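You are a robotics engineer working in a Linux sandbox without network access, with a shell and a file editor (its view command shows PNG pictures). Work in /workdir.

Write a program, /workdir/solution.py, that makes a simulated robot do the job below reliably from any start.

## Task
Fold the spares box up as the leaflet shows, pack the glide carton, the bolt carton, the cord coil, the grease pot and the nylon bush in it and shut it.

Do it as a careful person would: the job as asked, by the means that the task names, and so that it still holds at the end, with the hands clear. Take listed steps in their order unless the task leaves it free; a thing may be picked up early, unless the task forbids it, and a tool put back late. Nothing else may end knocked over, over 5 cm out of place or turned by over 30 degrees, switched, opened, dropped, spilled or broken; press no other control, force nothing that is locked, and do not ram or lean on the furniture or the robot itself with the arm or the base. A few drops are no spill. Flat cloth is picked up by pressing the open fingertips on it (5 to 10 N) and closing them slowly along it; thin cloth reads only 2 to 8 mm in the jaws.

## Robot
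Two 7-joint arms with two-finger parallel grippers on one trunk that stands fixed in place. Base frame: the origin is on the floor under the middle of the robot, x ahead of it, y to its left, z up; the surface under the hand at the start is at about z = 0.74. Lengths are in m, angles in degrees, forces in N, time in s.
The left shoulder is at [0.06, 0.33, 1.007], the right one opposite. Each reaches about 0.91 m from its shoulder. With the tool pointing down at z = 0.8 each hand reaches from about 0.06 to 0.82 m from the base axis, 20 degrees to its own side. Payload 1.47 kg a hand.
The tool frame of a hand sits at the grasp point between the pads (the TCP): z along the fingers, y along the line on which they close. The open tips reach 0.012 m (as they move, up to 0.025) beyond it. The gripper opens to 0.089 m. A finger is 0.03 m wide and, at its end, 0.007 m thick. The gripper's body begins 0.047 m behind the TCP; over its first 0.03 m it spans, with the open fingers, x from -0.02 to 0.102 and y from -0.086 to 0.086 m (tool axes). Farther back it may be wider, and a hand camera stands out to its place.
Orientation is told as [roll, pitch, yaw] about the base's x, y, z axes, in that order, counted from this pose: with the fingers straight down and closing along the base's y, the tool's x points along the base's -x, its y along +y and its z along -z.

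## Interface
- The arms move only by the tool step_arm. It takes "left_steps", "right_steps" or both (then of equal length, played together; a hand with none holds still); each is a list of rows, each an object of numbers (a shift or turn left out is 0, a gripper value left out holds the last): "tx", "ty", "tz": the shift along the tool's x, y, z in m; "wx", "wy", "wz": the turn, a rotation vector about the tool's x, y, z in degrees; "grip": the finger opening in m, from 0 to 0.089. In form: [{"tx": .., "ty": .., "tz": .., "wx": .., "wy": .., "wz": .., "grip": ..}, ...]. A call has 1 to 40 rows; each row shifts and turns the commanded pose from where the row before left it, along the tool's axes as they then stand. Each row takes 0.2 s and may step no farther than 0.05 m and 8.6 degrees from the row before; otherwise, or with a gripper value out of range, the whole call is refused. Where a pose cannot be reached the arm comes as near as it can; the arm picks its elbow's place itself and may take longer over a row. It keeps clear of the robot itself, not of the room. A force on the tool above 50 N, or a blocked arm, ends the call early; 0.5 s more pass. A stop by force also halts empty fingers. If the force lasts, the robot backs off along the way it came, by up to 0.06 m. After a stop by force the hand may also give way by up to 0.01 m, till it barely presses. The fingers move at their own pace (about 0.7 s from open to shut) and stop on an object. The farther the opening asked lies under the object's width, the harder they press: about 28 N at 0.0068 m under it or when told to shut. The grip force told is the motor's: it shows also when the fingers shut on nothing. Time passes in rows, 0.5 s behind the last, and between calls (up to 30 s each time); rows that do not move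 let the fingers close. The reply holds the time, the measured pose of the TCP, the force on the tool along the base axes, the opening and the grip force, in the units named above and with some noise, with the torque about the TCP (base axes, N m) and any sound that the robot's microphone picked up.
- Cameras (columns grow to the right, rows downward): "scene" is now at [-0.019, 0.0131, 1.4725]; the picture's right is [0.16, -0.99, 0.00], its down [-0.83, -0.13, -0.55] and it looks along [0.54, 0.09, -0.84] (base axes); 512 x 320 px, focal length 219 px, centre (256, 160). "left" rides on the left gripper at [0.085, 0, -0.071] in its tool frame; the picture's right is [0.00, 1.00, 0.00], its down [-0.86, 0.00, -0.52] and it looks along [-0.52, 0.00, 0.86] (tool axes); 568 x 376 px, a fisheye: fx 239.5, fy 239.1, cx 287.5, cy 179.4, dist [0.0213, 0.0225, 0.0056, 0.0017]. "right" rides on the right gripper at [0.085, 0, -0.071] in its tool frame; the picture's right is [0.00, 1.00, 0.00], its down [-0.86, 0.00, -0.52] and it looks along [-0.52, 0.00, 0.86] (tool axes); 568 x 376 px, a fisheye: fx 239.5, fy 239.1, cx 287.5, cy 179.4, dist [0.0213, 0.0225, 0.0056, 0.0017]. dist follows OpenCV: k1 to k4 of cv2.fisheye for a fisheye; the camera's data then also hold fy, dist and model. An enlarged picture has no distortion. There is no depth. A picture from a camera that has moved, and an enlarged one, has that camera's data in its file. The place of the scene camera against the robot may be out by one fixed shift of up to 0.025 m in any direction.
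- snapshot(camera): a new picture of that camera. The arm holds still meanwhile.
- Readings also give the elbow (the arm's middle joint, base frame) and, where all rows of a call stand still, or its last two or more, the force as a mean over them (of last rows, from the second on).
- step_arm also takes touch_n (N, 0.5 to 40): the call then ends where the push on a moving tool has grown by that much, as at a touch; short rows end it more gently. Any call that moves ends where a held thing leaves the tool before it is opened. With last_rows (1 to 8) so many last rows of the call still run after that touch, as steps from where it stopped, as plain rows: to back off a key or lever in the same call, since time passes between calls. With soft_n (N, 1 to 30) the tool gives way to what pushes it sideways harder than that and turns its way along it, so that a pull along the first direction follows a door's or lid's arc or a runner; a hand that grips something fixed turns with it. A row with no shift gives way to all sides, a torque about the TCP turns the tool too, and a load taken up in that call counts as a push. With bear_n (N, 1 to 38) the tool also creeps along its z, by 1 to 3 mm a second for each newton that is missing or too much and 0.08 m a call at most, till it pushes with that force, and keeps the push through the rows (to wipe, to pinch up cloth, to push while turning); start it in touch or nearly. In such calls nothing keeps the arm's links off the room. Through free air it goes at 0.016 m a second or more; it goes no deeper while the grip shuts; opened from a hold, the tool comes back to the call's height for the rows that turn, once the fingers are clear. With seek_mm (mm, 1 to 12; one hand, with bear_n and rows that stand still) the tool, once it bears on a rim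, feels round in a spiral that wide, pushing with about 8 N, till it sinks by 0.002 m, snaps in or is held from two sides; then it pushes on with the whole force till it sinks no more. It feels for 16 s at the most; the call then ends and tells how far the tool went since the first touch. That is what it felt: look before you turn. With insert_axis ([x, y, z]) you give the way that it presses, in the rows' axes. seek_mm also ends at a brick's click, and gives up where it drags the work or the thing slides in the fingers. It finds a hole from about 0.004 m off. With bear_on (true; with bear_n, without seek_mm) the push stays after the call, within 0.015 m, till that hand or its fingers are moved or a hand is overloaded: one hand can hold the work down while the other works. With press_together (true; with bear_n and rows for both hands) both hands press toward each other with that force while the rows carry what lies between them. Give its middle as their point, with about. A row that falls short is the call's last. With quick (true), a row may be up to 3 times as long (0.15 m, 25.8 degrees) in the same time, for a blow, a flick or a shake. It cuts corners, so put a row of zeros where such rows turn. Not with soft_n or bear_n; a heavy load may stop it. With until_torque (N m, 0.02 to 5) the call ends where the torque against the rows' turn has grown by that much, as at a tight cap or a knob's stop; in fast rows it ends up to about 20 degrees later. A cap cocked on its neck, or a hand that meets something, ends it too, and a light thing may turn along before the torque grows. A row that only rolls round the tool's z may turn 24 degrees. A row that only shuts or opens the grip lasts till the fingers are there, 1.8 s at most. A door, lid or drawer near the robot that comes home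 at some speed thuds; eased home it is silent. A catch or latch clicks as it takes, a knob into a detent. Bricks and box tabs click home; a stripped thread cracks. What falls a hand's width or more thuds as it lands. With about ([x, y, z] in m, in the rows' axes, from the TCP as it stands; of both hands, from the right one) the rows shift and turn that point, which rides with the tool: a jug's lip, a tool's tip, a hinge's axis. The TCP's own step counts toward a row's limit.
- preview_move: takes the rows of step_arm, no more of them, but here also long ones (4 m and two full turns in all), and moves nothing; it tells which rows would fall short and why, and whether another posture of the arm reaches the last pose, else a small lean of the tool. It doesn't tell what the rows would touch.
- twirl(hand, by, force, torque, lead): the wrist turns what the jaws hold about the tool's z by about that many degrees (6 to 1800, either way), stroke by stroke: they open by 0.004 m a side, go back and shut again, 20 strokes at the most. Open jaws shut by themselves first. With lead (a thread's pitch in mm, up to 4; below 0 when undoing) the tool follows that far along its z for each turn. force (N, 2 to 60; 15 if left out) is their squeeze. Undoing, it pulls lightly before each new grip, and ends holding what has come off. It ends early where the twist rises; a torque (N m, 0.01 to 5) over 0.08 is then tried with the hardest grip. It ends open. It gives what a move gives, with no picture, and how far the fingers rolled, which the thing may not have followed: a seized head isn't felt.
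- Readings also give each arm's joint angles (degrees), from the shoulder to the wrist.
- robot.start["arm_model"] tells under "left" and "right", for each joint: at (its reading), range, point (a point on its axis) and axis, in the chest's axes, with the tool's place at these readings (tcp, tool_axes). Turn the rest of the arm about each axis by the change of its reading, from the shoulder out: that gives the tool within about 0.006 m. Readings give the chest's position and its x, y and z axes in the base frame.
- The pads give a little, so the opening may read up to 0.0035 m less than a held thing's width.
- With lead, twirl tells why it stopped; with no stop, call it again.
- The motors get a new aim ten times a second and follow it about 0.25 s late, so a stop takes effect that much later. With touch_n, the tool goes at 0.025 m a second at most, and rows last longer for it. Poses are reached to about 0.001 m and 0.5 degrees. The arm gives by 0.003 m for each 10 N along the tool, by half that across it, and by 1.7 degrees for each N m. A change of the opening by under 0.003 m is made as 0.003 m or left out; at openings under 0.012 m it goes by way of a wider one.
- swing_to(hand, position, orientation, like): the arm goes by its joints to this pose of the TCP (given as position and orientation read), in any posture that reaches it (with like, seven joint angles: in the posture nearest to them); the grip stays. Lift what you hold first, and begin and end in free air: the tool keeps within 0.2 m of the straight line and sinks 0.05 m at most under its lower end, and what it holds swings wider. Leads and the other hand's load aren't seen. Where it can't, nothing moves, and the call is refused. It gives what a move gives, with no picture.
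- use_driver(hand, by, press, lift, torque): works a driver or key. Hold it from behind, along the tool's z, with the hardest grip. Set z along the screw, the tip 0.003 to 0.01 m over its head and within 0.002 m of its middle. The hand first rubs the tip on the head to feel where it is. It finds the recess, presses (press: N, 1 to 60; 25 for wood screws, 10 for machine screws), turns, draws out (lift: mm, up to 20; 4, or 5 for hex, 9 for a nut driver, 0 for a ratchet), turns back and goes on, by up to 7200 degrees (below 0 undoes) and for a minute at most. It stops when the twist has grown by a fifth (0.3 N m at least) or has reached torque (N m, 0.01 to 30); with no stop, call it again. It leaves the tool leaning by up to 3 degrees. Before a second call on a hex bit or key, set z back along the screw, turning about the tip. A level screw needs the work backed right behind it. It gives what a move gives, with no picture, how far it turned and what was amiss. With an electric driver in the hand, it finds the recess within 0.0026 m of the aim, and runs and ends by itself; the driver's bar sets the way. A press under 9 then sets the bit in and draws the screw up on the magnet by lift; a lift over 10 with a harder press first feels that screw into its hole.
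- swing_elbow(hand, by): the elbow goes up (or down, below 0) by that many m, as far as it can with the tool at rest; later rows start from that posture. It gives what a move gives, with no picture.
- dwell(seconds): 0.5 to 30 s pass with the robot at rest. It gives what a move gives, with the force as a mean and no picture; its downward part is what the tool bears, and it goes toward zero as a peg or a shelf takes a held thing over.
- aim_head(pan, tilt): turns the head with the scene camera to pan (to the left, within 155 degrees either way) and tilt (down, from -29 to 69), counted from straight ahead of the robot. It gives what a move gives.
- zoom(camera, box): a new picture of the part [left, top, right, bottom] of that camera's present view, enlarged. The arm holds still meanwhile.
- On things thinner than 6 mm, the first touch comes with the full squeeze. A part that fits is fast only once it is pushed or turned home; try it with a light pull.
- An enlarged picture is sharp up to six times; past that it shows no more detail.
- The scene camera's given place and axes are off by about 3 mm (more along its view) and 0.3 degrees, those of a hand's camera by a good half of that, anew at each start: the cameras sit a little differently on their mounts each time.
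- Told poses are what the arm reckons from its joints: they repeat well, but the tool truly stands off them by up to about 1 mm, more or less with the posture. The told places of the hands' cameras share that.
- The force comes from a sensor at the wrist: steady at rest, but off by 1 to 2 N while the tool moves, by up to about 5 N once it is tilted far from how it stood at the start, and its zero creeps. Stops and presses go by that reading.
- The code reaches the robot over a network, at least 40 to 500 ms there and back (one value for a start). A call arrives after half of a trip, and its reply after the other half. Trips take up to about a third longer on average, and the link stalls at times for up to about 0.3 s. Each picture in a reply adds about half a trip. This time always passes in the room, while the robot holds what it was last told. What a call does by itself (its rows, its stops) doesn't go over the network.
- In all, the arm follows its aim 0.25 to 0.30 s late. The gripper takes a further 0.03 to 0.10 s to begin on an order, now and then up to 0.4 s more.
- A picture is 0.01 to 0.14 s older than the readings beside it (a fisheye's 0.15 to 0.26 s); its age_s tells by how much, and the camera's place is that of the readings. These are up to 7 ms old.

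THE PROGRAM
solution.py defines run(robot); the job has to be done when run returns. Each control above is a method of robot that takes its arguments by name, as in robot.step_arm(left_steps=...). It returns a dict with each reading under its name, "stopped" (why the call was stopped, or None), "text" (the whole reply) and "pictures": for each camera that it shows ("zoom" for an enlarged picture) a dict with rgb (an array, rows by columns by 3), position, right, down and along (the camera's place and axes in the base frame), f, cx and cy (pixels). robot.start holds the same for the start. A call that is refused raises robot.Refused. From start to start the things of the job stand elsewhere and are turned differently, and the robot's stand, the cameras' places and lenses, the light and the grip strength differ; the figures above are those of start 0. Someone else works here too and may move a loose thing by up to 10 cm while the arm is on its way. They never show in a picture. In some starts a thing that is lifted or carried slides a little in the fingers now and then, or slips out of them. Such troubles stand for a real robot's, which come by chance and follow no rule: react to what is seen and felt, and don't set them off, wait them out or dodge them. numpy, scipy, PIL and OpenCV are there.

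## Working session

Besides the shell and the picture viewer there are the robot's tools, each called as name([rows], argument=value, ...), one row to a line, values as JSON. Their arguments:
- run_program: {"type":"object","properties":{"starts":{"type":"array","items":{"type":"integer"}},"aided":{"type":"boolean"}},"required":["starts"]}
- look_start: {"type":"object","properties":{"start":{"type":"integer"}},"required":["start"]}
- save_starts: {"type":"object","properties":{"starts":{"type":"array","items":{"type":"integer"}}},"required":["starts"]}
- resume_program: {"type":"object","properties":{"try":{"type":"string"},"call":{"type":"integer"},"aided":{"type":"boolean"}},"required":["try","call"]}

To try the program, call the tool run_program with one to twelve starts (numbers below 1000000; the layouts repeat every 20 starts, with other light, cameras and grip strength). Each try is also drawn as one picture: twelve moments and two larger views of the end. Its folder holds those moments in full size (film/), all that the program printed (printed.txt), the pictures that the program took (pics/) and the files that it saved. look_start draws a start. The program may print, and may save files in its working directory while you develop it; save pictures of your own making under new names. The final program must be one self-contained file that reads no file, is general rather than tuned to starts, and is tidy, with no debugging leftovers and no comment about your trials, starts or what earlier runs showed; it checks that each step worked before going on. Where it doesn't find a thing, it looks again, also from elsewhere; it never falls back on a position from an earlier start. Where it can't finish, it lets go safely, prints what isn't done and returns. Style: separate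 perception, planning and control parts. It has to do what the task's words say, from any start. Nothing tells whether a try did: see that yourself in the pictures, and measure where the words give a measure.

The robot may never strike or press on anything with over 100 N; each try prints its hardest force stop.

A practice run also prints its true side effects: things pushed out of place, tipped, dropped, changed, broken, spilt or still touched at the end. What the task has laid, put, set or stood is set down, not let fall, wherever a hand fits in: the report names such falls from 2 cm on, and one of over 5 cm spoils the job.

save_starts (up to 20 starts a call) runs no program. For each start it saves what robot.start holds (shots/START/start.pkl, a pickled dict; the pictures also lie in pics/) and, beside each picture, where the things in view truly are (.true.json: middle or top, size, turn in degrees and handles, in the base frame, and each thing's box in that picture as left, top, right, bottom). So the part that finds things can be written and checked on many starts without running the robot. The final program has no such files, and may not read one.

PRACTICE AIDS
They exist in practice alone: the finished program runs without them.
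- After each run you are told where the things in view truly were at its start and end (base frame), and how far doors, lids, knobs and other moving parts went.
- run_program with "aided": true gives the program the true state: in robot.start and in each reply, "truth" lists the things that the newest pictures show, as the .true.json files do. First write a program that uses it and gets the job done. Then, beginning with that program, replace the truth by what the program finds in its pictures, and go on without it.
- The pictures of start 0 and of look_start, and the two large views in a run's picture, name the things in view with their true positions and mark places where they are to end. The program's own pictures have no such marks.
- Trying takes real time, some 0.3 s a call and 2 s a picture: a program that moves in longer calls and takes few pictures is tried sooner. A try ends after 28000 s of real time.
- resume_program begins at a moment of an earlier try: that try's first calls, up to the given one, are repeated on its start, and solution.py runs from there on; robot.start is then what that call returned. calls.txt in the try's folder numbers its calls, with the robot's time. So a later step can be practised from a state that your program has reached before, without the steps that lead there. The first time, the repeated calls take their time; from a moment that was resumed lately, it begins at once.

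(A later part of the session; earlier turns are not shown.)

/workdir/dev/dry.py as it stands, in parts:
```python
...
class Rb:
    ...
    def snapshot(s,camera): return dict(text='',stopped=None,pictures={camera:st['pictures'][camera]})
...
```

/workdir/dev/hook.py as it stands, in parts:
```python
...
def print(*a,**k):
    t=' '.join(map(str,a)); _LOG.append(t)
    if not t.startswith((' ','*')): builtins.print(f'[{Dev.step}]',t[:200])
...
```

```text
truly, at the start (base frame, m): spares box middle [0.507, 0.187, 0.741], turned -76.0 degrees; glide carton middle [0.497, -0.055, 0.759], turned -85.0 degrees; spares box inside top [0.508, 0.188, 0.743], turned -76.0 degrees; bolt carton middle [0.505, -0.148, 0.759], turned -85.0 degrees; cord coil middle [0.585, -0.092, 0.758], turned -85.0 degrees; grease pot middle [0.412, -0.062, 0.759], turned -85.0 degrees; nylon bush middle [0.42, -0.152, 0.759], turned -85.0 degrees; spares box front wall middle [0.411, 0.163, 0.741], turned to -0.0 degrees (shut 90.0, open 0.0); spares box wall top middle [0.385, 0.156, 0.741], turned to -0.0 degrees (shut 90.0, open 0.0); spares box inner wall middle [0.359, 0.149, 0.741], turned to 0.0 degrees (shut 90.0, open 0.0); spares box right front ear middle [0.437, 0.055, 0.741], turned to -0.0 degrees (shut 90.0, open 0.0); spares box left front ear middle [0.382, 0.27, 0.741], turned to -0.0 degrees (shut 90.0, open 0.0); spares box right side middle [0.534, 0.08, 0.741], turned to 0.0 degrees (shut 90.0, open 0.0); spares box left side middle [0.479, 0.295, 0.741], turned to 0.0 degrees (shut 90.0, open 0.0); spares board middle [0.501, -0.1, 0.744], turned -85.0 degrees; spares box back wall middle [0.602, 0.212, 0.741], turned to -0.0 degrees (shut 90.0, open 0.0)
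truly, at the end (base frame, m): spares box middle [0.417, 0.183, 0.741], turned -90.0 degrees; spares box inside top [0.419, 0.183, 0.743], turned -90.0 degrees; spares board middle [0.501, -0.1, 0.744], turned -85.0 degrees; spares box right lid wing middle [0.421, 0.102, 0.773], turned to 94.1 degrees (shut 90.0, open 0.0); spares box left lid wing middle [0.42, 0.263, 0.773], turned to 95.8 degrees (shut 90.0, open 0.0); spares box left side middle [0.417, 0.269, 0.766], turned to 89.1 degrees (shut 90.0, open 0.0); spares box right side middle [0.418, 0.097, 0.766], turned to 91.0 degrees (shut 90.0, open 0.0); spares box lid middle [0.424, 0.183, 0.791], turned to 91.3 degrees (shut 90.0, open 0.0); spares box wall top middle [0.346, 0.182, 0.79], turned to 89.2 degrees (shut 90.0, open 0.0); spares box lid flap middle [0.354, 0.182, 0.773], turned to 88.2 degrees (shut 90.0, open 0.0); spares box inner wall middle [0.35, 0.182, 0.766], turned to 90.0 degrees (shut 90.0, open 0.0); spares box front wall middle [0.343, 0.182, 0.766], turned to 89.4 degrees (shut 90.0, open 0.0); spares box back wall middle [0.492, 0.183, 0.766], turned to 87.5 degrees (shut 90.0, open 0.0); cloth tub middle [0.739, 0.624, 0.78], turned -90.0 degrees
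truly, parts that move: spares box front wall turns from 90 (shut) to 0 (open) degrees: -0 at the start, -0 to 91.4 on the way, 89.4 at the end; spares box wall top turns from 90 (shut) to 0 (open) degrees: -0 at the start, -0 to 97.3 on the way, 89.2 at the end; spares box inner wall turns from 90 (shut) to 0 (open) degrees: 0 at the start, 0 to 109.5 on the way, 90 at the end; spares box right front ear turns from 90 (shut) to 0 (open) degrees: -0 at the start, -0 to 159.1 on the way, 89.6 at the end; spares box left front ear turns from 90 (shut) to 0 (open) degrees: -0 at the start, -0 to 159.9 on the way, 89.6 at the end; spares box right side turns from 90 (shut) to 0 (open) degrees: 0 at the start, 0 to 131.3 on the way, 91 at the end; spares box left side turns from 90 (shut) to 0 (open) degrees: 0 at the start, 0 to 131.8 on the way, 89.1 at the end; spares box back wall turns from 90 (shut) to 0 (open) degrees: -0 at the start, -1.1 to 90.7 on the way, 87.5 at the end
The box is folded, packed and shut.

start 307: the program ran to its end; ended at 1211 s after 425 calls; force stops 0; side effects: none; picture: runs/059_start307/film.png
truly, at the start (base frame, m): spares box middle [0.565, 0.206, 0.741], turned -107.0 degrees; glide carton middle [0.462, -0.057, 0.759], turned -83.0 degrees; spares box inside top [0.567, 0.205, 0.743], turned -107.0 degrees; bolt carton middle [0.474, -0.149, 0.759], turned -83.0 degrees; cord coil middle [0.552, -0.091, 0.758], turned -83.0 degrees; grease pot middle [0.378, -0.068, 0.759], turned -83.0 degrees; nylon bush middle [0.389, -0.157, 0.759], turned -83.0 degrees; spares box front wall middle [0.471, 0.235, 0.741], turned to -0.0 degrees (shut 90.0, open 0.0); spares box wall top middle [0.445, 0.243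, 0.741], turned to -0.0 degrees (shut 90.0, open 0.0); spares box inner wall middle [0.419, 0.251, 0.741], turned to 0.0 degrees (shut 90.0, open 0.0); spares box left front ear middle [0.503, 0.341, 0.741], turned to -0.0 degrees (shut 90.0, open 0.0); spares box right front ear middle [0.437, 0.13, 0.741], turned to -0.0 degrees (shut 90.0, open 0.0); spares box left side middle [0.598, 0.311, 0.741], turned to 0.0 degrees (shut 90.0, open 0.0); spares box right side middle [0.532, 0.1, 0.741], turned to 0.0 degrees (shut 90.0, open 0.0); spares board middle [0.468, -0.102, 0.744], turned -83.0 degrees; spares box back wall middle [0.659, 0.176, 0.741], turned to -0.0 degrees (shut 90.0, open 0.0)
truly, at the end (base frame, m): spares box middle [0.419, 0.184, 0.741], turned -90.0 degrees; spares box inside top [0.42, 0.184, 0.743], turned -90.0 degrees; spares board middle [0.468, -0.102, 0.744], turned -83.0 degrees; spares box left lid wing middle [0.422, 0.264, 0.773], turned to 94.6 degrees (shut 90.0, open 0.0); spares box right lid wing middle [0.423, 0.104, 0.773], turned to 96.0 degrees (shut 90.0, open 0.0); spares box left side middle [0.418, 0.271, 0.766], turned to 89.1 degrees (shut 90.0, open 0.0); spares box right side middle [0.419, 0.098, 0.766], turned to 90.9 degrees (shut 90.0, open 0.0); spares box lid middle [0.425, 0.184, 0.791], turned to 91.1 degrees (shut 90.0, open 0.0); spares box wall top middle [0.348, 0.183, 0.79], turned to 89.0 degrees (shut 90.0, open 0.0); spares box lid flap middle [0.356, 0.183, 0.773], turned to 88.4 degrees (shut 90.0, open 0.0); spares box inner wall middle [0.351, 0.183, 0.766], turned to 90.1 degrees (shut 90.0, open 0.0); spares box front wall middle [0.344, 0.183, 0.766], turned to 89.4 degrees (shut 90.0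, open 0.0); spares box back wall middle [0.494, 0.184, 0.766], turned to 87.7 degrees (shut 90.0, open 0.0); cloth tub middle [0.739, 0.624, 0.78], turned -90.0 degrees
truly, parts that move: spares box front wall turns from 90 (shut) to 0 (open) degrees: -0 at the start, -0 to 91.4 on the way, 89.4 at the end; spares box wall top turns from 90 (shut) to 0 (open) degrees: -0 at the start, -0 to 97.5 on the way, 89 at the end; spares box inner wall turns from 90 (shut) to 0 (open) degrees: 0 at the start, 0 to 109.4 on the way, 90.1 at the end; spares box left front ear turns from 90 (shut) to 0 (open) degrees: -0 at the start, -0 to 163.4 on the way, 89.6 at the end; spares box right front ear turns from 90 (shut) to 0 (open) degrees: -0 at the start, -0 to 160.3 on the way, 89.6 at the end; spares box left side turns from 90 (shut) to 0 (open) degrees: 0 at the start, 0 to 131.8 on the way, 89.1 at the end; spares box right side turns from 90 (shut) to 0 (open) degrees: 0 at the start, 0 to 130.5 on the way, 90.9 at the end; spares box back wall turns from 90 (shut) to 0 (open) degrees: -0 at the start, -1.1 to 90.7 on the way, 87.7 at the end
The box is folded, packed and shut.

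start 308: the program ran to its end; ended at 1195 s after 429 calls; force stops 0; side effects: none; picture: runs/059_start308/film.png
truly, at the start (base frame, m): spares box middle [0.452, 0.189, 0.741], turned -102.0 degrees; glide carton middle [0.491, -0.051, 0.759], turned -88.0 degrees; spares box inside top [0.453, 0.189, 0.743], turned -102.0 degrees; bolt carton middle [0.494, -0.144, 0.759], turned -88.0 degrees; cord coil middle [0.577, -0.093, 0.758], turned -88.0 degrees; grease pot middle [0.406, -0.054, 0.759], turned -88.0 degrees; nylon bush middle [0.409, -0.144, 0.759], turned -88.0 degrees; spares board middle [0.492, -0.096, 0.744], turned -88.0 degrees; spares box front wall middle [0.356, 0.209, 0.741], turned to -0.0 degrees (shut 90.0, open 0.0); spares box wall top middle [0.329, 0.215, 0.741], turned to -0.0 degrees (shut 90.0, open 0.0); spares box left side middle [0.474, 0.298, 0.741], turned to 0.0 degrees (shut 90.0, open 0.0); spares box inner wall middle [0.302, 0.22, 0.741], turned to -0.0 degrees (shut 90.0, open 0.0); spares box left front ear middle [0.376, 0.318, 0.741], turned to -0.0 degrees (shut 90.0, open 0.0); spares box right side middle [0.429, 0.081, 0.741], turned to 0.0 degrees (shut 90.0, open 0.0); spares box right front ear middle [0.332, 0.101, 0.741], turned to -0.0 degrees (shut 90.0, open 0.0); spares box back wall middle [0.548, 0.169, 0.741], turned to -0.0 degrees (shut 90.0, open 0.0)
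truly, at the end (base frame, m): spares box middle [0.416, 0.18, 0.741], turned -90.0 degrees; spares box inside top [0.418, 0.18, 0.743], turned -90.0 degrees; spares board middle [0.492, -0.096, 0.744], turned -88.0 degrees; spares box right lid wing middle [0.42, 0.1, 0.773], turned to 94.5 degrees (shut 90.0, open 0.0); spares box left lid wing middle [0.419, 0.261, 0.773], turned to 95.4 degrees (shut 90.0, open 0.0); spares box right side middle [0.417, 0.094, 0.766], turned to 90.8 degrees (shut 90.0, open 0.0); spares box left side middle [0.416, 0.267, 0.766], turned to 89.1 degrees (shut 90.0, open 0.0); spares box lid middle [0.423, 0.181, 0.791], turned to 90.9 degrees (shut 90.0, open 0.0); spares box wall top middle [0.345, 0.18, 0.79], turned to 89.0 degrees (shut 90.0, open 0.0); spares box lid flap middle [0.354, 0.18, 0.773], turned to 88.5 degrees (shut 90.0, open 0.0); spares box inner wall middle [0.349, 0.18, 0.766], turned to 90.2 degrees (shut 90.0, open 0.0); spares box front wall middle [0.342, 0.18, 0.766], turned to 89.4 degrees (shut 90.0, open 0.0); spares box back wall middle [0.492, 0.181, 0.766], turned to 87.6 degrees (shut 90.0, open 0.0); cloth tub middle [0.739, 0.624, 0.78], turned -90.0 degrees
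truly, parts that move: spares box front wall turns from 90 (shut) to 0 (open) degrees: -0 at the start, -0 to 91.5 on the way, 89.4 at the end; spares box wall top turns from 90 (shut) to 0 (open) degrees: -0 at the start, -0 to 97.3 on the way, 89 at the end; spares box left side turns from 90 (shut) to 0 (open) degrees: 0 at the start, 0 to 132.4 on the way, 89.1 at the end; spares box inner wall turns from 90 (shut) to 0 (open) degrees: -0 at the start, -0 to 109.9 on the way, 90.2 at the end; spares box left front ear turns from 90 (shut) to 0 (open) degrees: -0 at the start, -0 to 159.6 on the way, 89.6 at the end; spares box right side turns from 90 (shut) to 0 (open) degrees: 0 at the start, 0 to 130 on the way, 90.8 at the end; spares box right front ear turns from 90 (shut) to 0 (open) degrees: -0 at the start, -0 to 162.6 on the way, 89.6 at the end; spares box back wall turns from 90 (shut) to 0 (open) degrees: -0 at the start, -1.1 to 90.7 on the way, 87.6 at the end
The box is folded, packed and shut.

start 309: the program ran to its end; ended at 1153 s after 450 calls; force stops 0; side effects: none; picture: runs/059_start309/film.png
truly, at the start (base frame, m): spares box middle [0.469, 0.214, 0.741], turned -57.0 degrees; glide carton middle [0.481, -0.049, 0.759], turned -90.0 degrees; spares box inside top [0.471, 0.214, 0.743], turned -57.0 degrees; bolt carton middle [0.48, -0.142, 0.759], turned -90.0 degrees; cord coil middle [0.566, -0.095, 0.758], turned -90.0 degrees; grease pot middle [0.396, -0.048, 0.759], turned -90.0 degrees; nylon bush middle [0.395, -0.138, 0.759], turned -90.0 degrees; spares box back wall middle [0.552, 0.267, 0.741], turned to -0.0 degrees (shut 90.0, open 0.0); spares box right side middle [0.53, 0.121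, 0.741], turned to 0.0 degrees (shut 90.0, open 0.0); spares box left side middle [0.409, 0.306, 0.741], turned to 0.0 degrees (shut 90.0, open 0.0); spares box front wall middle [0.387, 0.16, 0.741], turned to -0.0 degrees (shut 90.0, open 0.0); spares box right back ear middle [0.611, 0.174, 0.741], turned to 0.0 degrees (shut 90.0, open 0.0); spares box left back ear middle [0.491, 0.359, 0.741], turned to 0.0 degrees (shut 90.0, open 0.0); spares board middle [0.481, -0.094, 0.744], turned -90.0 degrees; spares box wall top middle [0.364, 0.145, 0.741], turned to -0.0 degrees (shut 90.0, open 0.0); spares box right front ear middle [0.446, 0.066, 0.741], turned to -0.0 degrees (shut 90.0, open 0.0)
truly, at the end (base frame, m): spares box middle [0.417, 0.182, 0.741], turned -89.0 degrees; spares board middle [0.481, -0.094, 0.744], turned -90.0 degrees; spares box right lid wing middle [0.421, 0.101, 0.774], turned to 93.7 degrees (shut 90.0, open 0.0); spares box left lid wing middle [0.419, 0.262, 0.774], turned to 95.5 degrees (shut 90.0, open 0.0); spares box left side middle [0.416, 0.269, 0.766], turned to 89.2 degrees (shut 90.0, open 0.0); spares box right side middle [0.418, 0.096, 0.766], turned to 90.9 degrees (shut 90.0, open 0.0); spares box right back ear middle [0.487, 0.124, 0.765], turned to 92.1 degrees (shut 90.0, open 0.0); spares box lid middle [0.424, 0.182, 0.792], turned to 90.6 degrees (shut 90.0, open 0.0); spares box wall top middle [0.346, 0.181, 0.79], turned to 89.0 degrees (shut 90.0, open 0.0); spares box lid flap middle [0.354, 0.181, 0.775], turned to 88.7 degrees (shut 90.0, open 0.0); spares box inner wall middle [0.349, 0.181, 0.766], turned to 90.2 degrees (shut 90.0, open 0.0); spares box front wall middle [0.342, 0.181,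 0.766], turned to 89.4 degrees (shut 90.0, open 0.0); spares box back wall middle [0.492, 0.183, 0.766], turned to 87.4 degrees (shut 90.0, open 0.0); cloth tub middle [0.739, 0.624, 0.78], turned -90.0 degrees
truly, parts that move: spares box back wall turns from 90 (shut) to 0 (open) degrees: -0 at the start, -1.3 to 90.7 on the way, 87.4 at the end; spares box right side turns from 90 (shut) to 0 (open) degrees: 0 at the start, 0 to 130.6 on the way, 90.9 at the end; spares box left side turns from 90 (shut) to 0 (open) degrees: 0 at the start, 0 to 131.6 on the way, 89.2 at the end; spares box front wall turns from 90 (shut) to 0 (open) degrees: -0 at the start, -0 to 91.4 on the way, 89.4 at the end; spares box right back ear turns from 90 (shut) to 0 (open) degrees: 0 at the start, 0 to 163.1 on the way, 92.1 at the end; spares box left back ear turns from 90 (shut) to 0 (open) degrees: 0 at the start, 0 to 162.6 on the way, 91.4 at the end; spares box wall top turns from 90 (shut) to 0 (open) degrees: -0 at the start, -0 to 97.2 on the way, 89 at the end; spares box right front ear turns from 90 (shut) to 0 (open) degrees: -0 at the start, -0 to 158.2 on the way, 89.6 at the end
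Trying again: the double wall is not shut between the fingers.
The box is folded, packed and shut.

start 310: the program ran to its end; ended at 1053 s after 428 calls; force stops 0; side effects: none; picture: runs/059_start310/film.png
truly, at the start (base frame, m): spares box middle [0.514, 0.196, 0.741], turned -92.0 degrees; glide carton middle [0.501, -0.052, 0.759], turned -87.0 degrees; spares box inside top [0.516, 0.196, 0.743], turned -92.0 degrees; bolt carton middle [0.506, -0.145, 0.759], turned -87.0 degrees; cord coil middle [0.589, -0.092, 0.758], turned -87.0 degrees; grease pot middle [0.416, -0.057, 0.759], turned -87.0 degrees; nylon bush middle [0.421, -0.147, 0.759], turned -87.0 degrees; spares board middle [0.504, -0.097, 0.744], turned -87.0 degrees; spares box front wall middle [0.416, 0.199, 0.741], turned to -0.0 degrees (shut 90.0, open 0.0); spares box wall top middle [0.389, 0.2, 0.741], turned to -0.0 degrees (shut 90.0, open 0.0); spares box inner wall middle [0.362, 0.201, 0.741], turned to 0.0 degrees (shut 90.0, open 0.0); spares box left front ear middle [0.418, 0.31, 0.741], turned to -0.0 degrees (shut 90.0, open 0.0); spares box right front ear middle [0.411, 0.089, 0.741], turned to -0.0 degrees (shut 90.0, open 0.0); spares box right side middle [0.511, 0.086, 0.741], turned to 0.0 degrees (shut 90.0, open 0.0); spares box left side middle [0.517, 0.307, 0.741], turned to 0.0 degrees (shut 90.0, open 0.0); spares box back wall middle [0.613, 0.193, 0.741], turned to -0.0 degrees (shut 90.0, open 0.0)
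truly, at the end (base frame, m): spares box middle [0.417, 0.183, 0.741], turned -90.0 degrees; spares box inside top [0.419, 0.183, 0.743], turned -90.0 degrees; spares board middle [0.504, -0.097, 0.744], turned -87.0 degrees; spares box left lid wing middle [0.42, 0.264, 0.773], turned to 94.5 degrees (shut 90.0, open 0.0); spares box right lid wing middle [0.421, 0.103, 0.773], turned to 94.6 degrees (shut 90.0, open 0.0); spares box left side middle [0.416, 0.27, 0.766], turned to 89.2 degrees (shut 90.0, open 0.0); spares box right side middle [0.417, 0.097, 0.766], turned to 91.0 degrees (shut 90.0, open 0.0); spares box lid middle [0.424, 0.184, 0.791], turned to 90.8 degrees (shut 90.0, open 0.0); spares box wall top middle [0.346, 0.183, 0.79], turned to 89.6 degrees (shut 90.0, open 0.0); spares box lid flap middle [0.354, 0.183, 0.774], turned to 88.6 degrees (shut 90.0, open 0.0); spares box inner wall middle [0.35, 0.183, 0.766], turned to 89.6 degrees (shut 90.0, open 0.0); spares box front wall middle [0.343, 0.183, 0.766], turned to 89.4 degrees (shut 90.0, open 0.0); spares box back wall middle [0.492, 0.184, 0.766], turned to 87.6 degrees (shut 90.0, open 0.0); cloth tub middle [0.739, 0.624, 0.78], turned -90.0 degrees
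truly, parts that move: spares box front wall turns from 90 (shut) to 0 (open) degrees: -0 at the start, -0 to 91.4 on the way, 89.4 at the end; spares box wall top turns from 90 (shut) to 0 (open) degrees: -0 at the start, -0 to 97.6 on the way, 89.6 at the end; spares box inner wall turns from 90 (shut) to 0 (open) degrees: 0 at the start, 0 to 109.5 on the way, 89.6 at the end; spares box left front ear turns from 90 (shut) to 0 (open) degrees: -0 at the start, -0 to 162 on the way, 89.6 at the end; spares box right front ear turns from 90 (shut) to 0 (open) degrees: -0 at the start, -0 to 159.2 on the way, 89.6 at the end; spares box right side turns from 90 (shut) to 0 (open) degrees: 0 at the start, 0 to 130.2 on the way, 91 at the end; spares box left side turns from 90 (shut) to 0 (open) degrees: 0 at the start, 0 to 133.1 on the way, 89.2 at the end; spares box back wall turns from 90 (shut) to 0 (open) degrees: -0 at the start, -1.2 to 90.7 on the way, 87.6 at the end
The box is folded, packed and shut.

start 311: the program ran to its end; ended at 1036 s after 421 calls; force stops 0; side effects: none; picture: runs/059_start311/film.png
truly, at the start (base frame, m): spares box middle [0.561, 0.212, 0.741], turned -92.0 degrees; glide carton middle [0.474, -0.06, 0.759], turned -86.0 degrees; spares box inside top [0.563, 0.212, 0.743], turned -92.0 degrees; bolt carton middle [0.481, -0.153, 0.759], turned -86.0 degrees; cord coil middle [0.562, -0.098, 0.758], turned -86.0 degrees; grease pot middle [0.389, -0.066, 0.759], turned -86.0 degrees; nylon bush middle [0.396, -0.156, 0.759], turned -86.0 degrees; spares box front wall middle [0.463, 0.215, 0.741], turned to -0.0 degrees (shut 90.0, open 0.0); spares box wall top middle [0.435, 0.216,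 0.741], turned to -0.0 degrees (shut 90.0, open 0.0); spares box inner wall middle [0.408, 0.217, 0.741], turned to 0.0 degrees (shut 90.0, open 0.0); spares box left front ear middle [0.465, 0.326, 0.741], turned to -0.0 degrees (shut 90.0, open 0.0); spares box left side middle [0.565, 0.322, 0.741], turned to 0.0 degrees (shut 90.0, open 0.0); spares board middle [0.477, -0.105, 0.744], turned -86.0 degrees; spares box right front ear middle [0.457, 0.105, 0.741], turned to -0.0 degrees (shut 90.0, open 0.0); spares box right side middle [0.557, 0.101, 0.741], turned to 0.0 degrees (shut 90.0, open 0.0); spares box back wall middle [0.659, 0.208, 0.741], turned to -0.0 degrees (shut 90.0, open 0.0)
truly, at the end (base frame, m): spares box inside top [0.417, 0.186, 0.743], turned -90.0 degrees; spares board middle [0.477, -0.105, 0.744], turned -86.0 degrees; spares box left lid wing middle [0.419, 0.266, 0.773], turned to 94.9 degrees (shut 90.0, open 0.0); spares box right lid wing middle [0.419, 0.106, 0.773], turned to 95.9 degrees (shut 90.0, open 0.0); spares box left side middle [0.415, 0.273, 0.766], turned to 89.2 degrees (shut 90.0, open 0.0); spares box right side middle [0.415, 0.1, 0.766], turned to 90.9 degrees (shut 90.0, open 0.0); spares box right back ear middle [0.485, 0.127, 0.765], turned to 91.7 degrees (shut 90.0, open 0.0); spares box lid middle [0.422, 0.186, 0.791], turned to 91.2 degrees (shut 90.0, open 0.0); spares box wall top middle [0.344, 0.186, 0.79], turned to 89.5 degrees (shut 90.0, open 0.0); spares box lid flap middle [0.352, 0.186, 0.773], turned to 88.2 degrees (shut 90.0, open 0.0); spares box inner wall middle [0.348, 0.186, 0.766], turned to 89.6 degrees (shut 90.0, open 0.0); spares box back wall middle [0.49, 0.186, 0.766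], turned to 87.4 degrees (shut 90.0, open 0.0); spares box front wall middle [0.341, 0.186, 0.766], turned to 89.4 degrees (shut 90.0, open 0.0); cloth tub middle [0.739, 0.624, 0.78], turned -90.0 degrees
truly, parts that move: spares box front wall turns from 90 (shut) to 0 (open) degrees: -0 at the start, -0 to 91.4 on the way, 89.4 at the end; spares box wall top turns from 90 (shut) to 0 (open) degrees: -0 at the start, -0 to 97.1 on the way, 89.5 at the end; spares box inner wall turns from 90 (shut) to 0 (open) degrees: 0 at the start, 0 to 108.5 on the way, 89.6 at the end; spares box left front ear turns from 90 (shut) to 0 (open) degrees: -0 at the start, -0 to 162.2 on the way, 89.6 at the end; spares box left side turns from 90 (shut) to 0 (open) degrees: 0 at the start, 0 to 131.5 on the way, 89.2 at the end; spares box right front ear turns from 90 (shut) to 0 (open) degrees: -0 at the start, -0 to 157.9 on the way, 89.6 at the end; spares box right side turns from 90 (shut) to 0 (open) degrees: 0 at the start, 0 to 131.3 on the way, 90.9 at the end; spares box back wall turns from 90 (shut) to 0 (open) degrees: -0 at the start, -1.1 to 90.7 on the way, 87.4 at the end
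The box is folded, packed and shut.
```

```bash
cd /workdir && cp solution.py dev/solution_059.py && cp -r src dev/src_059; ls runs/059_start300 runs/059_start300/pics | tail -30; tail -42 runs/059_start300/calls.txt | cut -c1-150; cat dev/ends.py
```

```text
399_right.json
399_right.png
404_right.json
404_right.png
411_right.json
411_right.png
414_right.json
414_right.png
416_right.json
416_right.png
418_right.json
418_right.png
423_right.json
423_right.png
431_right.json
431_right.png
433_right.json
433_right.png
435_right.json
435_right.png
437_right.json
437_right.png
442_right.json
442_right.png
449_right.json
449_right.png
459_right.json
459_right.png
476_left.json
476_left.png
386 967.0 s step_arm
387 967.2 s snapshot
388 968.7 s step_arm
389 968.9 s snapshot
390 970.1 s step_arm
391 972.2 s step_arm
392 974.2 s step_arm
393 977.5 s step_arm
394 977.7 s snapshot
395 980.4 s step_arm
396 982.7 s step_arm
397 985.0 s step_arm
398 986.5 s step_arm
399 988.6 s step_arm
400 990.3 s step_arm
401 990.4 s snapshot
402 994.2 s step_arm
403 1000.7 s step_arm
404 1003.0 s step_arm
405 1005.5 s step_arm
406 1006.8 s step_arm
407 1008.1 s step_arm
408 1009.4 s step_arm
409 1010.7 s step_arm
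410 1010.9 s snapshot
411 1018.0 s step_arm
412 1020.7 s step_arm
413 1024.0 s step_arm
414 1025.7 s step_arm
415 1028.0 s step_arm
416 1029.3 s step_arm
417 1033.2 s step_arm
418 1036.5 s step_arm
419 1038.4 s step_arm
420 1040.8 s step_arm
421 1043.8 s step_arm
422 1045.0 s step_arm
423 1051.1 s step_arm
424 1054.4 s swing_to
425 1058.5 s step_arm
426 1058.7 s snapshot
427 1065.7 s step_arm
import sys,glob,pickle,cv2,numpy as np
rows=[]
for d in sorted(glob.glob(f'/workdir/runs/{sys.argv[1]}_start*')):
    L=pickle.load(open(d+'/log.pkl','rb'))
    a=[e for e in L if e['by']=='next_spare'][-1]; b=L[-1]
    A=cv2.imdecode(a['pic']['rgb'],1)[0:210,140:430]; B=cv2.imdecode(b['pic']['rgb'],1)[30:240,170:400]
    im=np.ascontiguousarray(np.hstack([A,B])[...,::-1]); cv2.putText(im,d.split('start')[1],(2,14),0,.5,(0,255,255),1); rows.append(im)
while len(rows)%3: rows.append(rows[0]*0)
cv2.imwrite('/workdir/dev/m.png',np.vstack([np.hstack(rows[i:i+3]) for i in range(0,len(rows),3)]))
```

```bash
cd /workdir && cat > dev/ends2.py <<'E'
# montage of packed / shut pictures for final-build runs (no log.pkl)
import sys,glob,cv2,numpy as np
rows=[]
for d in sorted(glob.glob(f'/workdir/runs/{sys.argv[1]}_start*')):
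    R=sorted(glob.glob(d+'/pics/*_right.png')); L=sorted(glob.glob(d+'/pics/*_left.png'))
    A=cv2.imread(R[-2])[0:210,140:430]; B=cv2.imread(L[-1])[30:240,170:400]
    im=np.ascontiguousarray(np.hstack([A,B])); cv2.putText(im,d.split('start')[1],(2,14),0,.5,(0,255,255),1); rows.append(im)
while len(rows)%3: rows.append(rows[0]*0)
cv2.imwrite('/workdir/dev/m.png',np.vstack([np.hstack(rows[i:i+3]) for i in range(0,len(rows),3)]))
E
python3 dev/ends2.py 059
```

```text
(no output)
```

View /workdir/dev/m.png

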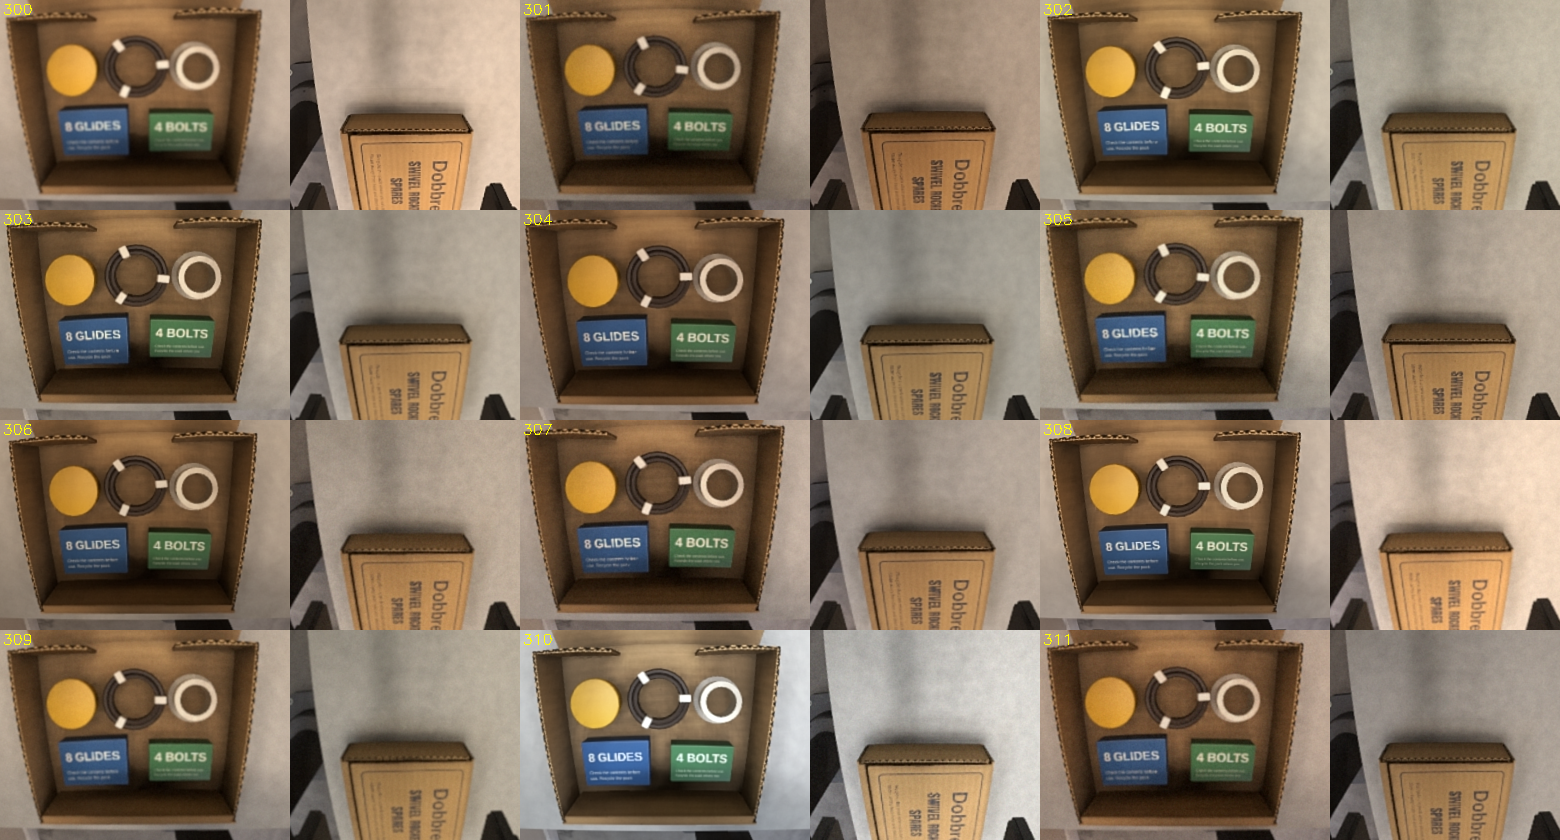

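View /workdir/runs/059_start309/film.png

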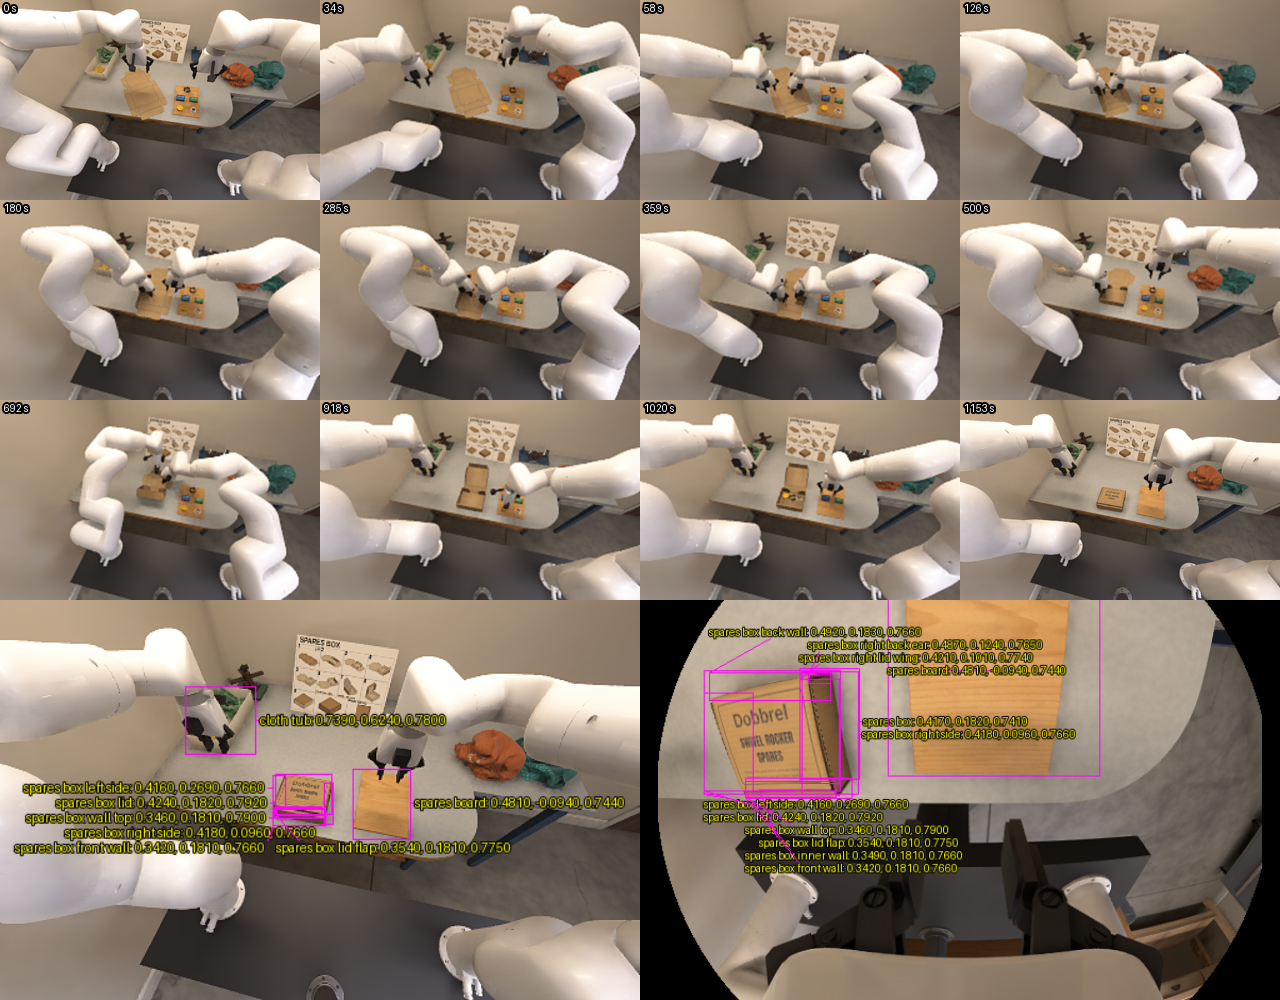

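```bash
cd /workdir && grep -n snapshot runs/059_start309/calls.txt | sed -n 8,30p | tr '\n' ';'; echo; ls runs/059_start309/pics/*.png | sed -n 1,32p | xargs -n1 basename | tr '\n' ' '; echo; sed -n 165,200p runs/059_start309/calls.txt | tr '\n' ';'; ls runs/059_start309
```

```text
33:33 64.8 s snapshot;51:51 139.3 s snapshot;59:59 161.6 s snapshot;68:68 180.2 s snapshot;86:86 252.2 s snapshot;95:95 270.9 s snapshot;111:111 324.9 s snapshot;124:124 349.7 s snapshot;140:140 402.7 s snapshot;147:147 422.4 s snapshot;167:167 484.3 s snapshot;175:175 505.6 s snapshot;204:204 572.9 s snapshot;209:209 589.9 s snapshot;221:221 634.4 s snapshot;223:223 637.5 s snapshot;227:227 647.8 s snapshot;240:240 672.0 s snapshot;258:258 718.1 s snapshot;271:271 743.6 s snapshot;291:291 801.6 s snapshot;304:304 828.3 s snapshot;322:322 880.5 s snapshot;
000_left.png 000_right.png 000_scene.png 007_scene.png 009_left.png 012_left.png 014_left.png 018_left.png 022_right.png 025_right.png 043_left.png 067_left.png 078_left.png 089_right.png 110_left.png 121_right.png 140_left.png 154_left.png 173_left.png 180_left.png 203_left.png 212_left.png 243_left.png 249_right.png 262_left.png 264_left.png 268_left.png 282_left.png 301_left.png 315_left.png 336_left.png 350_right.png 
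165 482.3 s step_arm;166 484.1 s swing_to;167 484.3 s snapshot;168 490.0 s step_arm;169 493.9 s step_arm;170 495.5 s step_arm;171 497.6 s step_arm;172 499.6 s step_arm;173 501.1 s step_arm;174 505.4 s step_arm;175 505.6 s snapshot;176 509.6 s step_arm;177 512.1 s step_arm;178 516.5 s step_arm;179 518.0 s step_arm;180 520.1 s step_arm;181 524.1 s step_arm;182 528.2 s step_arm;183 533.4 s step_arm;184 535.1 s step_arm;185 537.8 s step_arm;186 540.4 s step_arm;187 541.9 s step_arm;188 543.0 s step_arm;189 546.6 s step_arm;190 547.9 s step_arm;191 549.2 s step_arm;192 550.5 s step_arm;193 551.8 s step_arm;194 553.2 s step_arm;195 554.5 s step_arm;196 555.9 s step_arm;197 557.4 s step_arm;198 560.5 s step_arm;199 561.5 s step_arm;200 564.3 s step_arm;calls.txt
film
film.png
pics
printed.txt
solution.py
```

```bash
cd /workdir && sed -n 140,167p runs/059_start309/calls.txt | tr '\n' ';'; echo; python3 - <<'E'
import cv2,numpy as np
d='/workdir/runs/059_start309/pics/'
ims=[cv2.imread(d+n+'_left.png')[:300,60:500] for n in('173','180','203','212','243')]
ims.append(ims[0]*0)
cv2.imwrite('/workdir/dev/m.png',np.vstack([np.hstack(ims[:3]),np.hstack(ims[3:])]))
E
ls runs/059_start309/film
```

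```text
140 402.7 s snapshot;141 407.6 s step_arm;142 410.2 s step_arm;143 414.6 s step_arm;144 416.1 s step_arm;145 418.2 s step_arm;146 422.2 s step_arm;147 422.4 s snapshot;148 425.5 s step_arm;149 427.2 s step_arm;150 429.3 s step_arm;151 431.7 s step_arm;152 440.4 s step_arm;153 441.4 s step_arm;154 443.8 s step_arm;155 450.1 s step_arm;156 454.4 s step_arm;157 460.5 s step_arm;158 462.1 s step_arm;159 464.8 s step_arm;160 467.3 s step_arm;161 469.5 s step_arm;162 472.5 s step_arm;163 474.2 s step_arm;164 478.8 s step_arm;165 482.3 s step_arm;166 484.1 s swing_to;167 484.3 s snapshot;
00_0s.png
01_34s.png
02_58s.png
03_126s.png
04_180s.png
05_285s.png
06_359s.png
07_500s.png
08_692s.png
09_918s.png
10_1020s.png
11_1153s.png
```

View /workdir/dev/m.png

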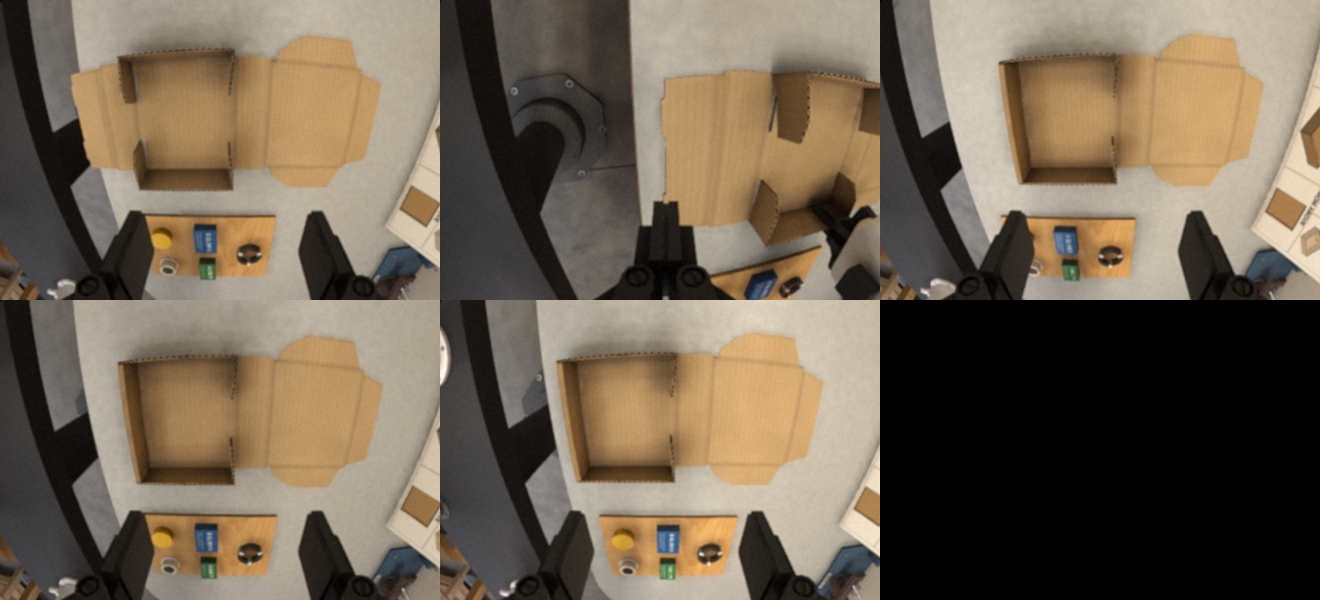

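```bash
cd /workdir && awk '/^\* roll and lock/{f=1} /^\* fold up the back/{f=0} f' runs/058_start117/log.txt | cut -c1-110; for d in runs/058_start* runs/056_start*; do awk '/^\* roll and lock/{f=1} /^\* fold up the back/{f=0} f' $d/log.txt | grep -E " mv [0-9]+ L" | grep -E "w(8|9|1[0-3])\.[0-9]/[1-9][0-9]N" | grep -o "w[0-9.]*/" | tr '\n' ' '; echo -n "| "; done
cat > solution.py <<'E'
def run(robot):
    s=robot.start
    print({k:v for k,v in s.items() if k.startswith(('left_','right_')) and 'joint' not in k}); print(s.get('text'))
    robot.snapshot(camera='right'); robot.snapshot(camera='left'); robot.zoom(camera='scene',box=[150,60,330,200])
E
```

```text
* roll and lock the front wall
    mv 140 R[ 41.4 -90.2  13.4] F[ 0.4 -0.1  0.1] w40.0/0N
    mv 141 R[ 40.9 -87.9  13.2] F[-0.  -0.5  0.1] w2.7/22N
    mv 142 R[ 41.5 -87.9  13. ] F[-0.5 -0.6  0.9] w2.7/21N
  slid R[ 41.5 -87.9  13. ] F[-0.5 -0.6  0.9] w2.7/21N
    mv 145 R[ 42.3 -87.2  16.2] F[ 0.3 -0.3  0.8] w2.7/22N
    mv 146 L[-192.6   19.3    3.8] F[ 0.1 -0.3  0.1] w0.0/18N
    mv 147 L[-180.3   20.     3.1] F[-2.9  0.8 -0.2] w0.0/18N
    mv 148 R[ 43.  -88.   13.1] F[ 3.  -1.2  3.2] w3.2/22N
    mv 150 L[-39.6  19.6  62.3] F[-3.4  1.3  4.6] w0.0/19N
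    mv 151 L[-37.8  19.6  56.2] F[-1.  -1.4  3.4] w0.0/19N
    mv 152 L[-53.4  20.3  38.5] F[-1.5  0.5  2.4] w48.0/0N
    mv 153 L[-64.9  19.5  20.3] F[-0.7 -0.4  4.4] w22.4/3N
    mv 154 L[-66.4  19.9   9.5] F[ 2.2 -0.6  1.2] w21.2/15N
    mv 155 L[-67.8  19.9  10. ] F[-0.2  0.1  3.5] w18.0/16N
    mv 156 L[-69.7  20.6  13.8] F[-2.  -0.9 -5.7] w9.2/24N
    mv 157 L[-68.2  20.    9.6] F[-4.5  1.2  2. ] w9.2/23N
    mv 158 L[-67.2  20.1  12.1] F[-0.1 -0.4 -0.4] w36.4/0N
    mv 159 L[-67.3  20.2  85.2] F[-0.2 -0.6 -0.3] w36.4/0N
    mv 161 L[-66.6  19.7  57.6] F[0.  0.7 0. ] w0.0/18N
    mv 162 L[-66.7  19.6  53.3] F[ 0.1  0.4 -0.3] w0.0/18N
   163 ['heard: click, click']
    mv 163 L[-65.5  19.6  51.9] F[-1.4  0.9  6.7] w0.0/19N
    mv 164 L[-65.3  19.5  51.3] F[-4.4  3.1 14.8] w0.0/19N
    mv 165 L[-65.   19.5  50.8] F[-7.4  3.6 24.9] w0.0/19N
    mv 166 L[-64.9  19.4  50.8] F[-7.5  3.4 24.9] w0.0/19N
    mv 167 L[-64.6  19.4  50.7] F[-8.5  4.2 28.1] w0.0/19N
  push True L[-64.6  19.4  50.7] F[-8.5  4.2 28.1] w0.0/19N
    mv 168 L[-66.4  19.9  81. ] F[-0.3  0.2 -0.3] w0.0/18N
    mv 170 R[ 41.3 -87.2  12.9] F[ 0.7 -0.4  1.4] w2.7/22N
    mv 171 R[ 41.5 -87.9  12.9] F[-0.1 -0.4 -0.2] w2.7/22N
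  slid R[ 41.5 -87.9  12.9] F[-0.1 -0.4 -0.2] w2.7/22N
    mv 172 R[ 41.6 -87.9  13.7] F[ 0.1 -0.3 -0.1] w24.0/0N
  grip (24,) R[ 41.6 -87.9  13.7] F[ 0.1 -0.3 -0.1] w24.0/0N
  swing left [11.200000000000003, 0, 0, 110, 0, 70, 94.8] [5.4, -7.0, 11.9, 118.1, 1.4, 68.6, 107.0]
  [176 500s] (420.0,182.5,0.2) LS90 RS90 LFE90 RFE90 LBE95 RBE93 FW90 WT90 IW90 ag0.98
w9.1/ w9.5/ | w11.6/ w9.2/ w9.2/ | w9.7/ w9.7/ | w9.6/ w9.6/ | w9.6/ w9.6/ | w9.2/ w9.2/ | w9.4/ w9.4/ w9.4/ | w9.1/ w9.1/ | w9.2/ w9.2/ w9.7/ | w9.1/ w9.1/ w9.1/ | w9.4/ w9.7/ | w9.7/ w9.7/ | w9.2/ w9.2/ w9.2/ | w9.2/ w9.2/ w9.2/ | w9.2/ w9.5/ w9.5/ | w11.5/ w9.2/ w9.7/ | w9.3/ w9.3/ | w9.2/ w9.2/ | w9.7/ w9.7/ | w9.1/ w9.6/ w9.6/ | w9.1/ w9.1/ w9.1/ | w9.3/ w9.3/ w9.3/ | 
```

resume_program(try="059_start309", call=158, aided=true)

```text
start 309: the program ran to its end; ended at 463 s after 3 calls; force stops 0; side effects: spares box front is still touched; spares box inner is still touched; spares box right side is still touched; picture: runs/060_start309/film.png
truly, at the start (base frame, m): spares box middle [0.469, 0.214, 0.741], turned -57.0 degrees; glide carton middle [0.481, -0.049, 0.759], turned -90.0 degrees; spares box inside top [0.471, 0.214, 0.743], turned -57.0 degrees; bolt carton middle [0.48, -0.142, 0.759], turned -90.0 degrees; cord coil middle [0.566, -0.095, 0.758], turned -90.0 degrees; grease pot middle [0.396, -0.048, 0.759], turned -90.0 degrees; nylon bush middle [0.395, -0.138, 0.759], turned -90.0 degrees; spares box back wall middle [0.552, 0.267, 0.741], turned to -0.0 degrees (shut 90.0, open 0.0); spares box right side middle [0.53, 0.121, 0.741], turned to 0.0 degrees (shut 90.0, open 0.0); spares box left side middle [0.409, 0.306, 0.741], turned to 0.0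 degrees (shut 90.0, open 0.0); spares box front wall middle [0.387, 0.16, 0.741], turned to -0.0 degrees (shut 90.0, open 0.0); spares box right back ear middle [0.611, 0.174, 0.741], turned to 0.0 degrees (shut 90.0, open 0.0); spares box left back ear middle [0.491, 0.359, 0.741], turned to 0.0 degrees (shut 90.0, open 0.0); spares board middle [0.481, -0.094, 0.744], turned -90.0 degrees; spares box wall top middle [0.364, 0.145, 0.741], turned to -0.0 degrees (shut 90.0, open 0.0); spares box right front ear middle [0.446, 0.066, 0.741], turned to -0.0 degrees (shut 90.0, open 0.0)
truly, at the end (base frame, m): spares box middle [0.499, 0.187, 0.741], turned -90.0 degrees; glide carton middle [0.481, -0.049, 0.759], turned -90.0 degrees; spares box inside top [0.5, 0.187, 0.743], turned -90.0 degrees; bolt carton middle [0.48, -0.142, 0.759], turned -90.0 degrees; cord coil middle [0.566, -0.095, 0.758], turned -90.0 degrees; grease pot middle [0.396, -0.048, 0.759], turned -90.0 degrees; nylon bush middle [0.395, -0.138, 0.759], turned -90.0 degrees; spares box inner wall middle [0.437, 0.186, 0.768], turned to 81.4 degrees (shut 90.0, open 0.0); spares box front wall middle [0.424, 0.186, 0.766], turned to 88.6 degrees (shut 90.0, open 0.0); spares box wall top middle [0.427, 0.186, 0.79], turned to 83.7 degrees (shut 90.0, open 0.0); spares box left front ear middle [0.427, 0.244, 0.766], turned to 89.5 degrees (shut 90.0, open 0.0); spares box right back ear middle [0.567, 0.127, 0.766], turned to 95.8 degrees (shut 90.0, open 0.0); spares box right side middle [0.499, 0.1, 0.766], turned to 89.7 degrees (shut 90.0, open 0.0); spares box right front ear middle [0.428, 0.129, 0.766], turned to 89.5 degrees (shut 90.0, open 0.0); spares box left side middle [0.498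, 0.274, 0.766], turned to 88.7 degrees (shut 90.0, open 0.0); spares box back wall middle [0.597, 0.187, 0.741], turned to 0.1 degrees (shut 90.0, open 0.0)
truly, parts that move: spares box back wall turns from 90 (shut) to 0 (open) degrees: -0 at the start, -0.1 to 4.1 on the way, 0.1 at the end; spares box right side turns from 90 (shut) to 0 (open) degrees: 0 at the start, 0 to 130.6 on the way, 89.7 at the end; spares box left side turns from 90 (shut) to 0 (open) degrees: 0 at the start, 0 to 131.6 on the way, 88.7 at the end; spares box front wall turns from 90 (shut) to 0 (open) degrees: -0 at the start, -0 to 91.4 on the way, 88.6 at the end; spares box right back ear turns from 90 (shut) to 0 (open) degrees: 0 at the start, 0 to 163.1 on the way, 95.8 at the end; spares box left back ear turns from 90 (shut) to 0 (open) degrees: 0 at the start, 0 to 162.6 on the way, 95.8 at the end; spares box wall top turns from 90 (shut) to 0 (open) degrees: -0 at the start, -0 to 97.2 on the way, 83.7 at the end; spares box right front ear turns from 90 (shut) to 0 (open) degrees: -0 at the start, -0 to 158.2 on the way, 89.5 at the end
{'left_position': [0.433, 0.2055, 0.7742], 'left_orientation': [0.7, 0.2, -89.7], 'left_force': [0.1, 0.6, 3.2], 'left_mean force': [0.42, 0.88, 3.12], 'left_torque': [0.15, -0.31, 0.18], 'left_grip_width': 0.0205, 'left_gripper_force': 16.8, 'left_elbow': [0.167, 0.3691, 1.282], 'right_position': [0.5408, 0.1, 0.7773], 'right_orientation': [-0.3, 0.2, -179.7], 'right_force': [-1.5, -1.2, 4.1], 'right_mean force': [-1.52, -1.43, 4.87], 'right_torque': [0.1, -0.23, -0.01], 'right_grip_width': 0.0029, 'right_gripper_force': 17.1, 'right_elbow': [0.2411, -0.159, 1.1701]}
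clock: 462.1
left_position: [0.433, 0.2055, 0.7742]
left_orientation: [0.7, 0.2, -89.7]
left_force: [0.1, 0.6, 3.2]
left_mean force: [0.42, 0.88, 3.12]
left_torque: [0.15, -0.31, 0.18]
left_grip_width: 0.0205
left_gripper_force: 16.8
left_joint angles: [-42.8, 15.5, 58.2, 144.3, -28.1, 29.7, 129.6]
left_elbow: [0.167, 0.3691, 1.282]
right_position: [0.5408, 0.1, 0.7773]
right_orientation: [-0.3, 0.2, -179.7]
right_force: [-1.5, -1.2, 4.1]
right_mean force: [-1.52, -1.43, 4.87]
right_torque: [0.1, -0.23, -0.01]
right_grip_width: 0.0029
right_gripper_force: 17.1
right_joint angles: [44.2, 46.6, -3.3, 81.0, 3.1, 52.2, 39.7]
right_elbow: [0.2411, -0.159, 1.1701]
left joints allow a turn about the tool's z of: [330.0, -50.0]
chest position: [-0.0003, -0.0, 1.007]
chest axes: [[1.0, 0.0, 0.0002], [0.0, 1.0, 0.0], [-0.0002, 0.0, 1.0]]
head pan, tilt: [12.0, 57.1]
```

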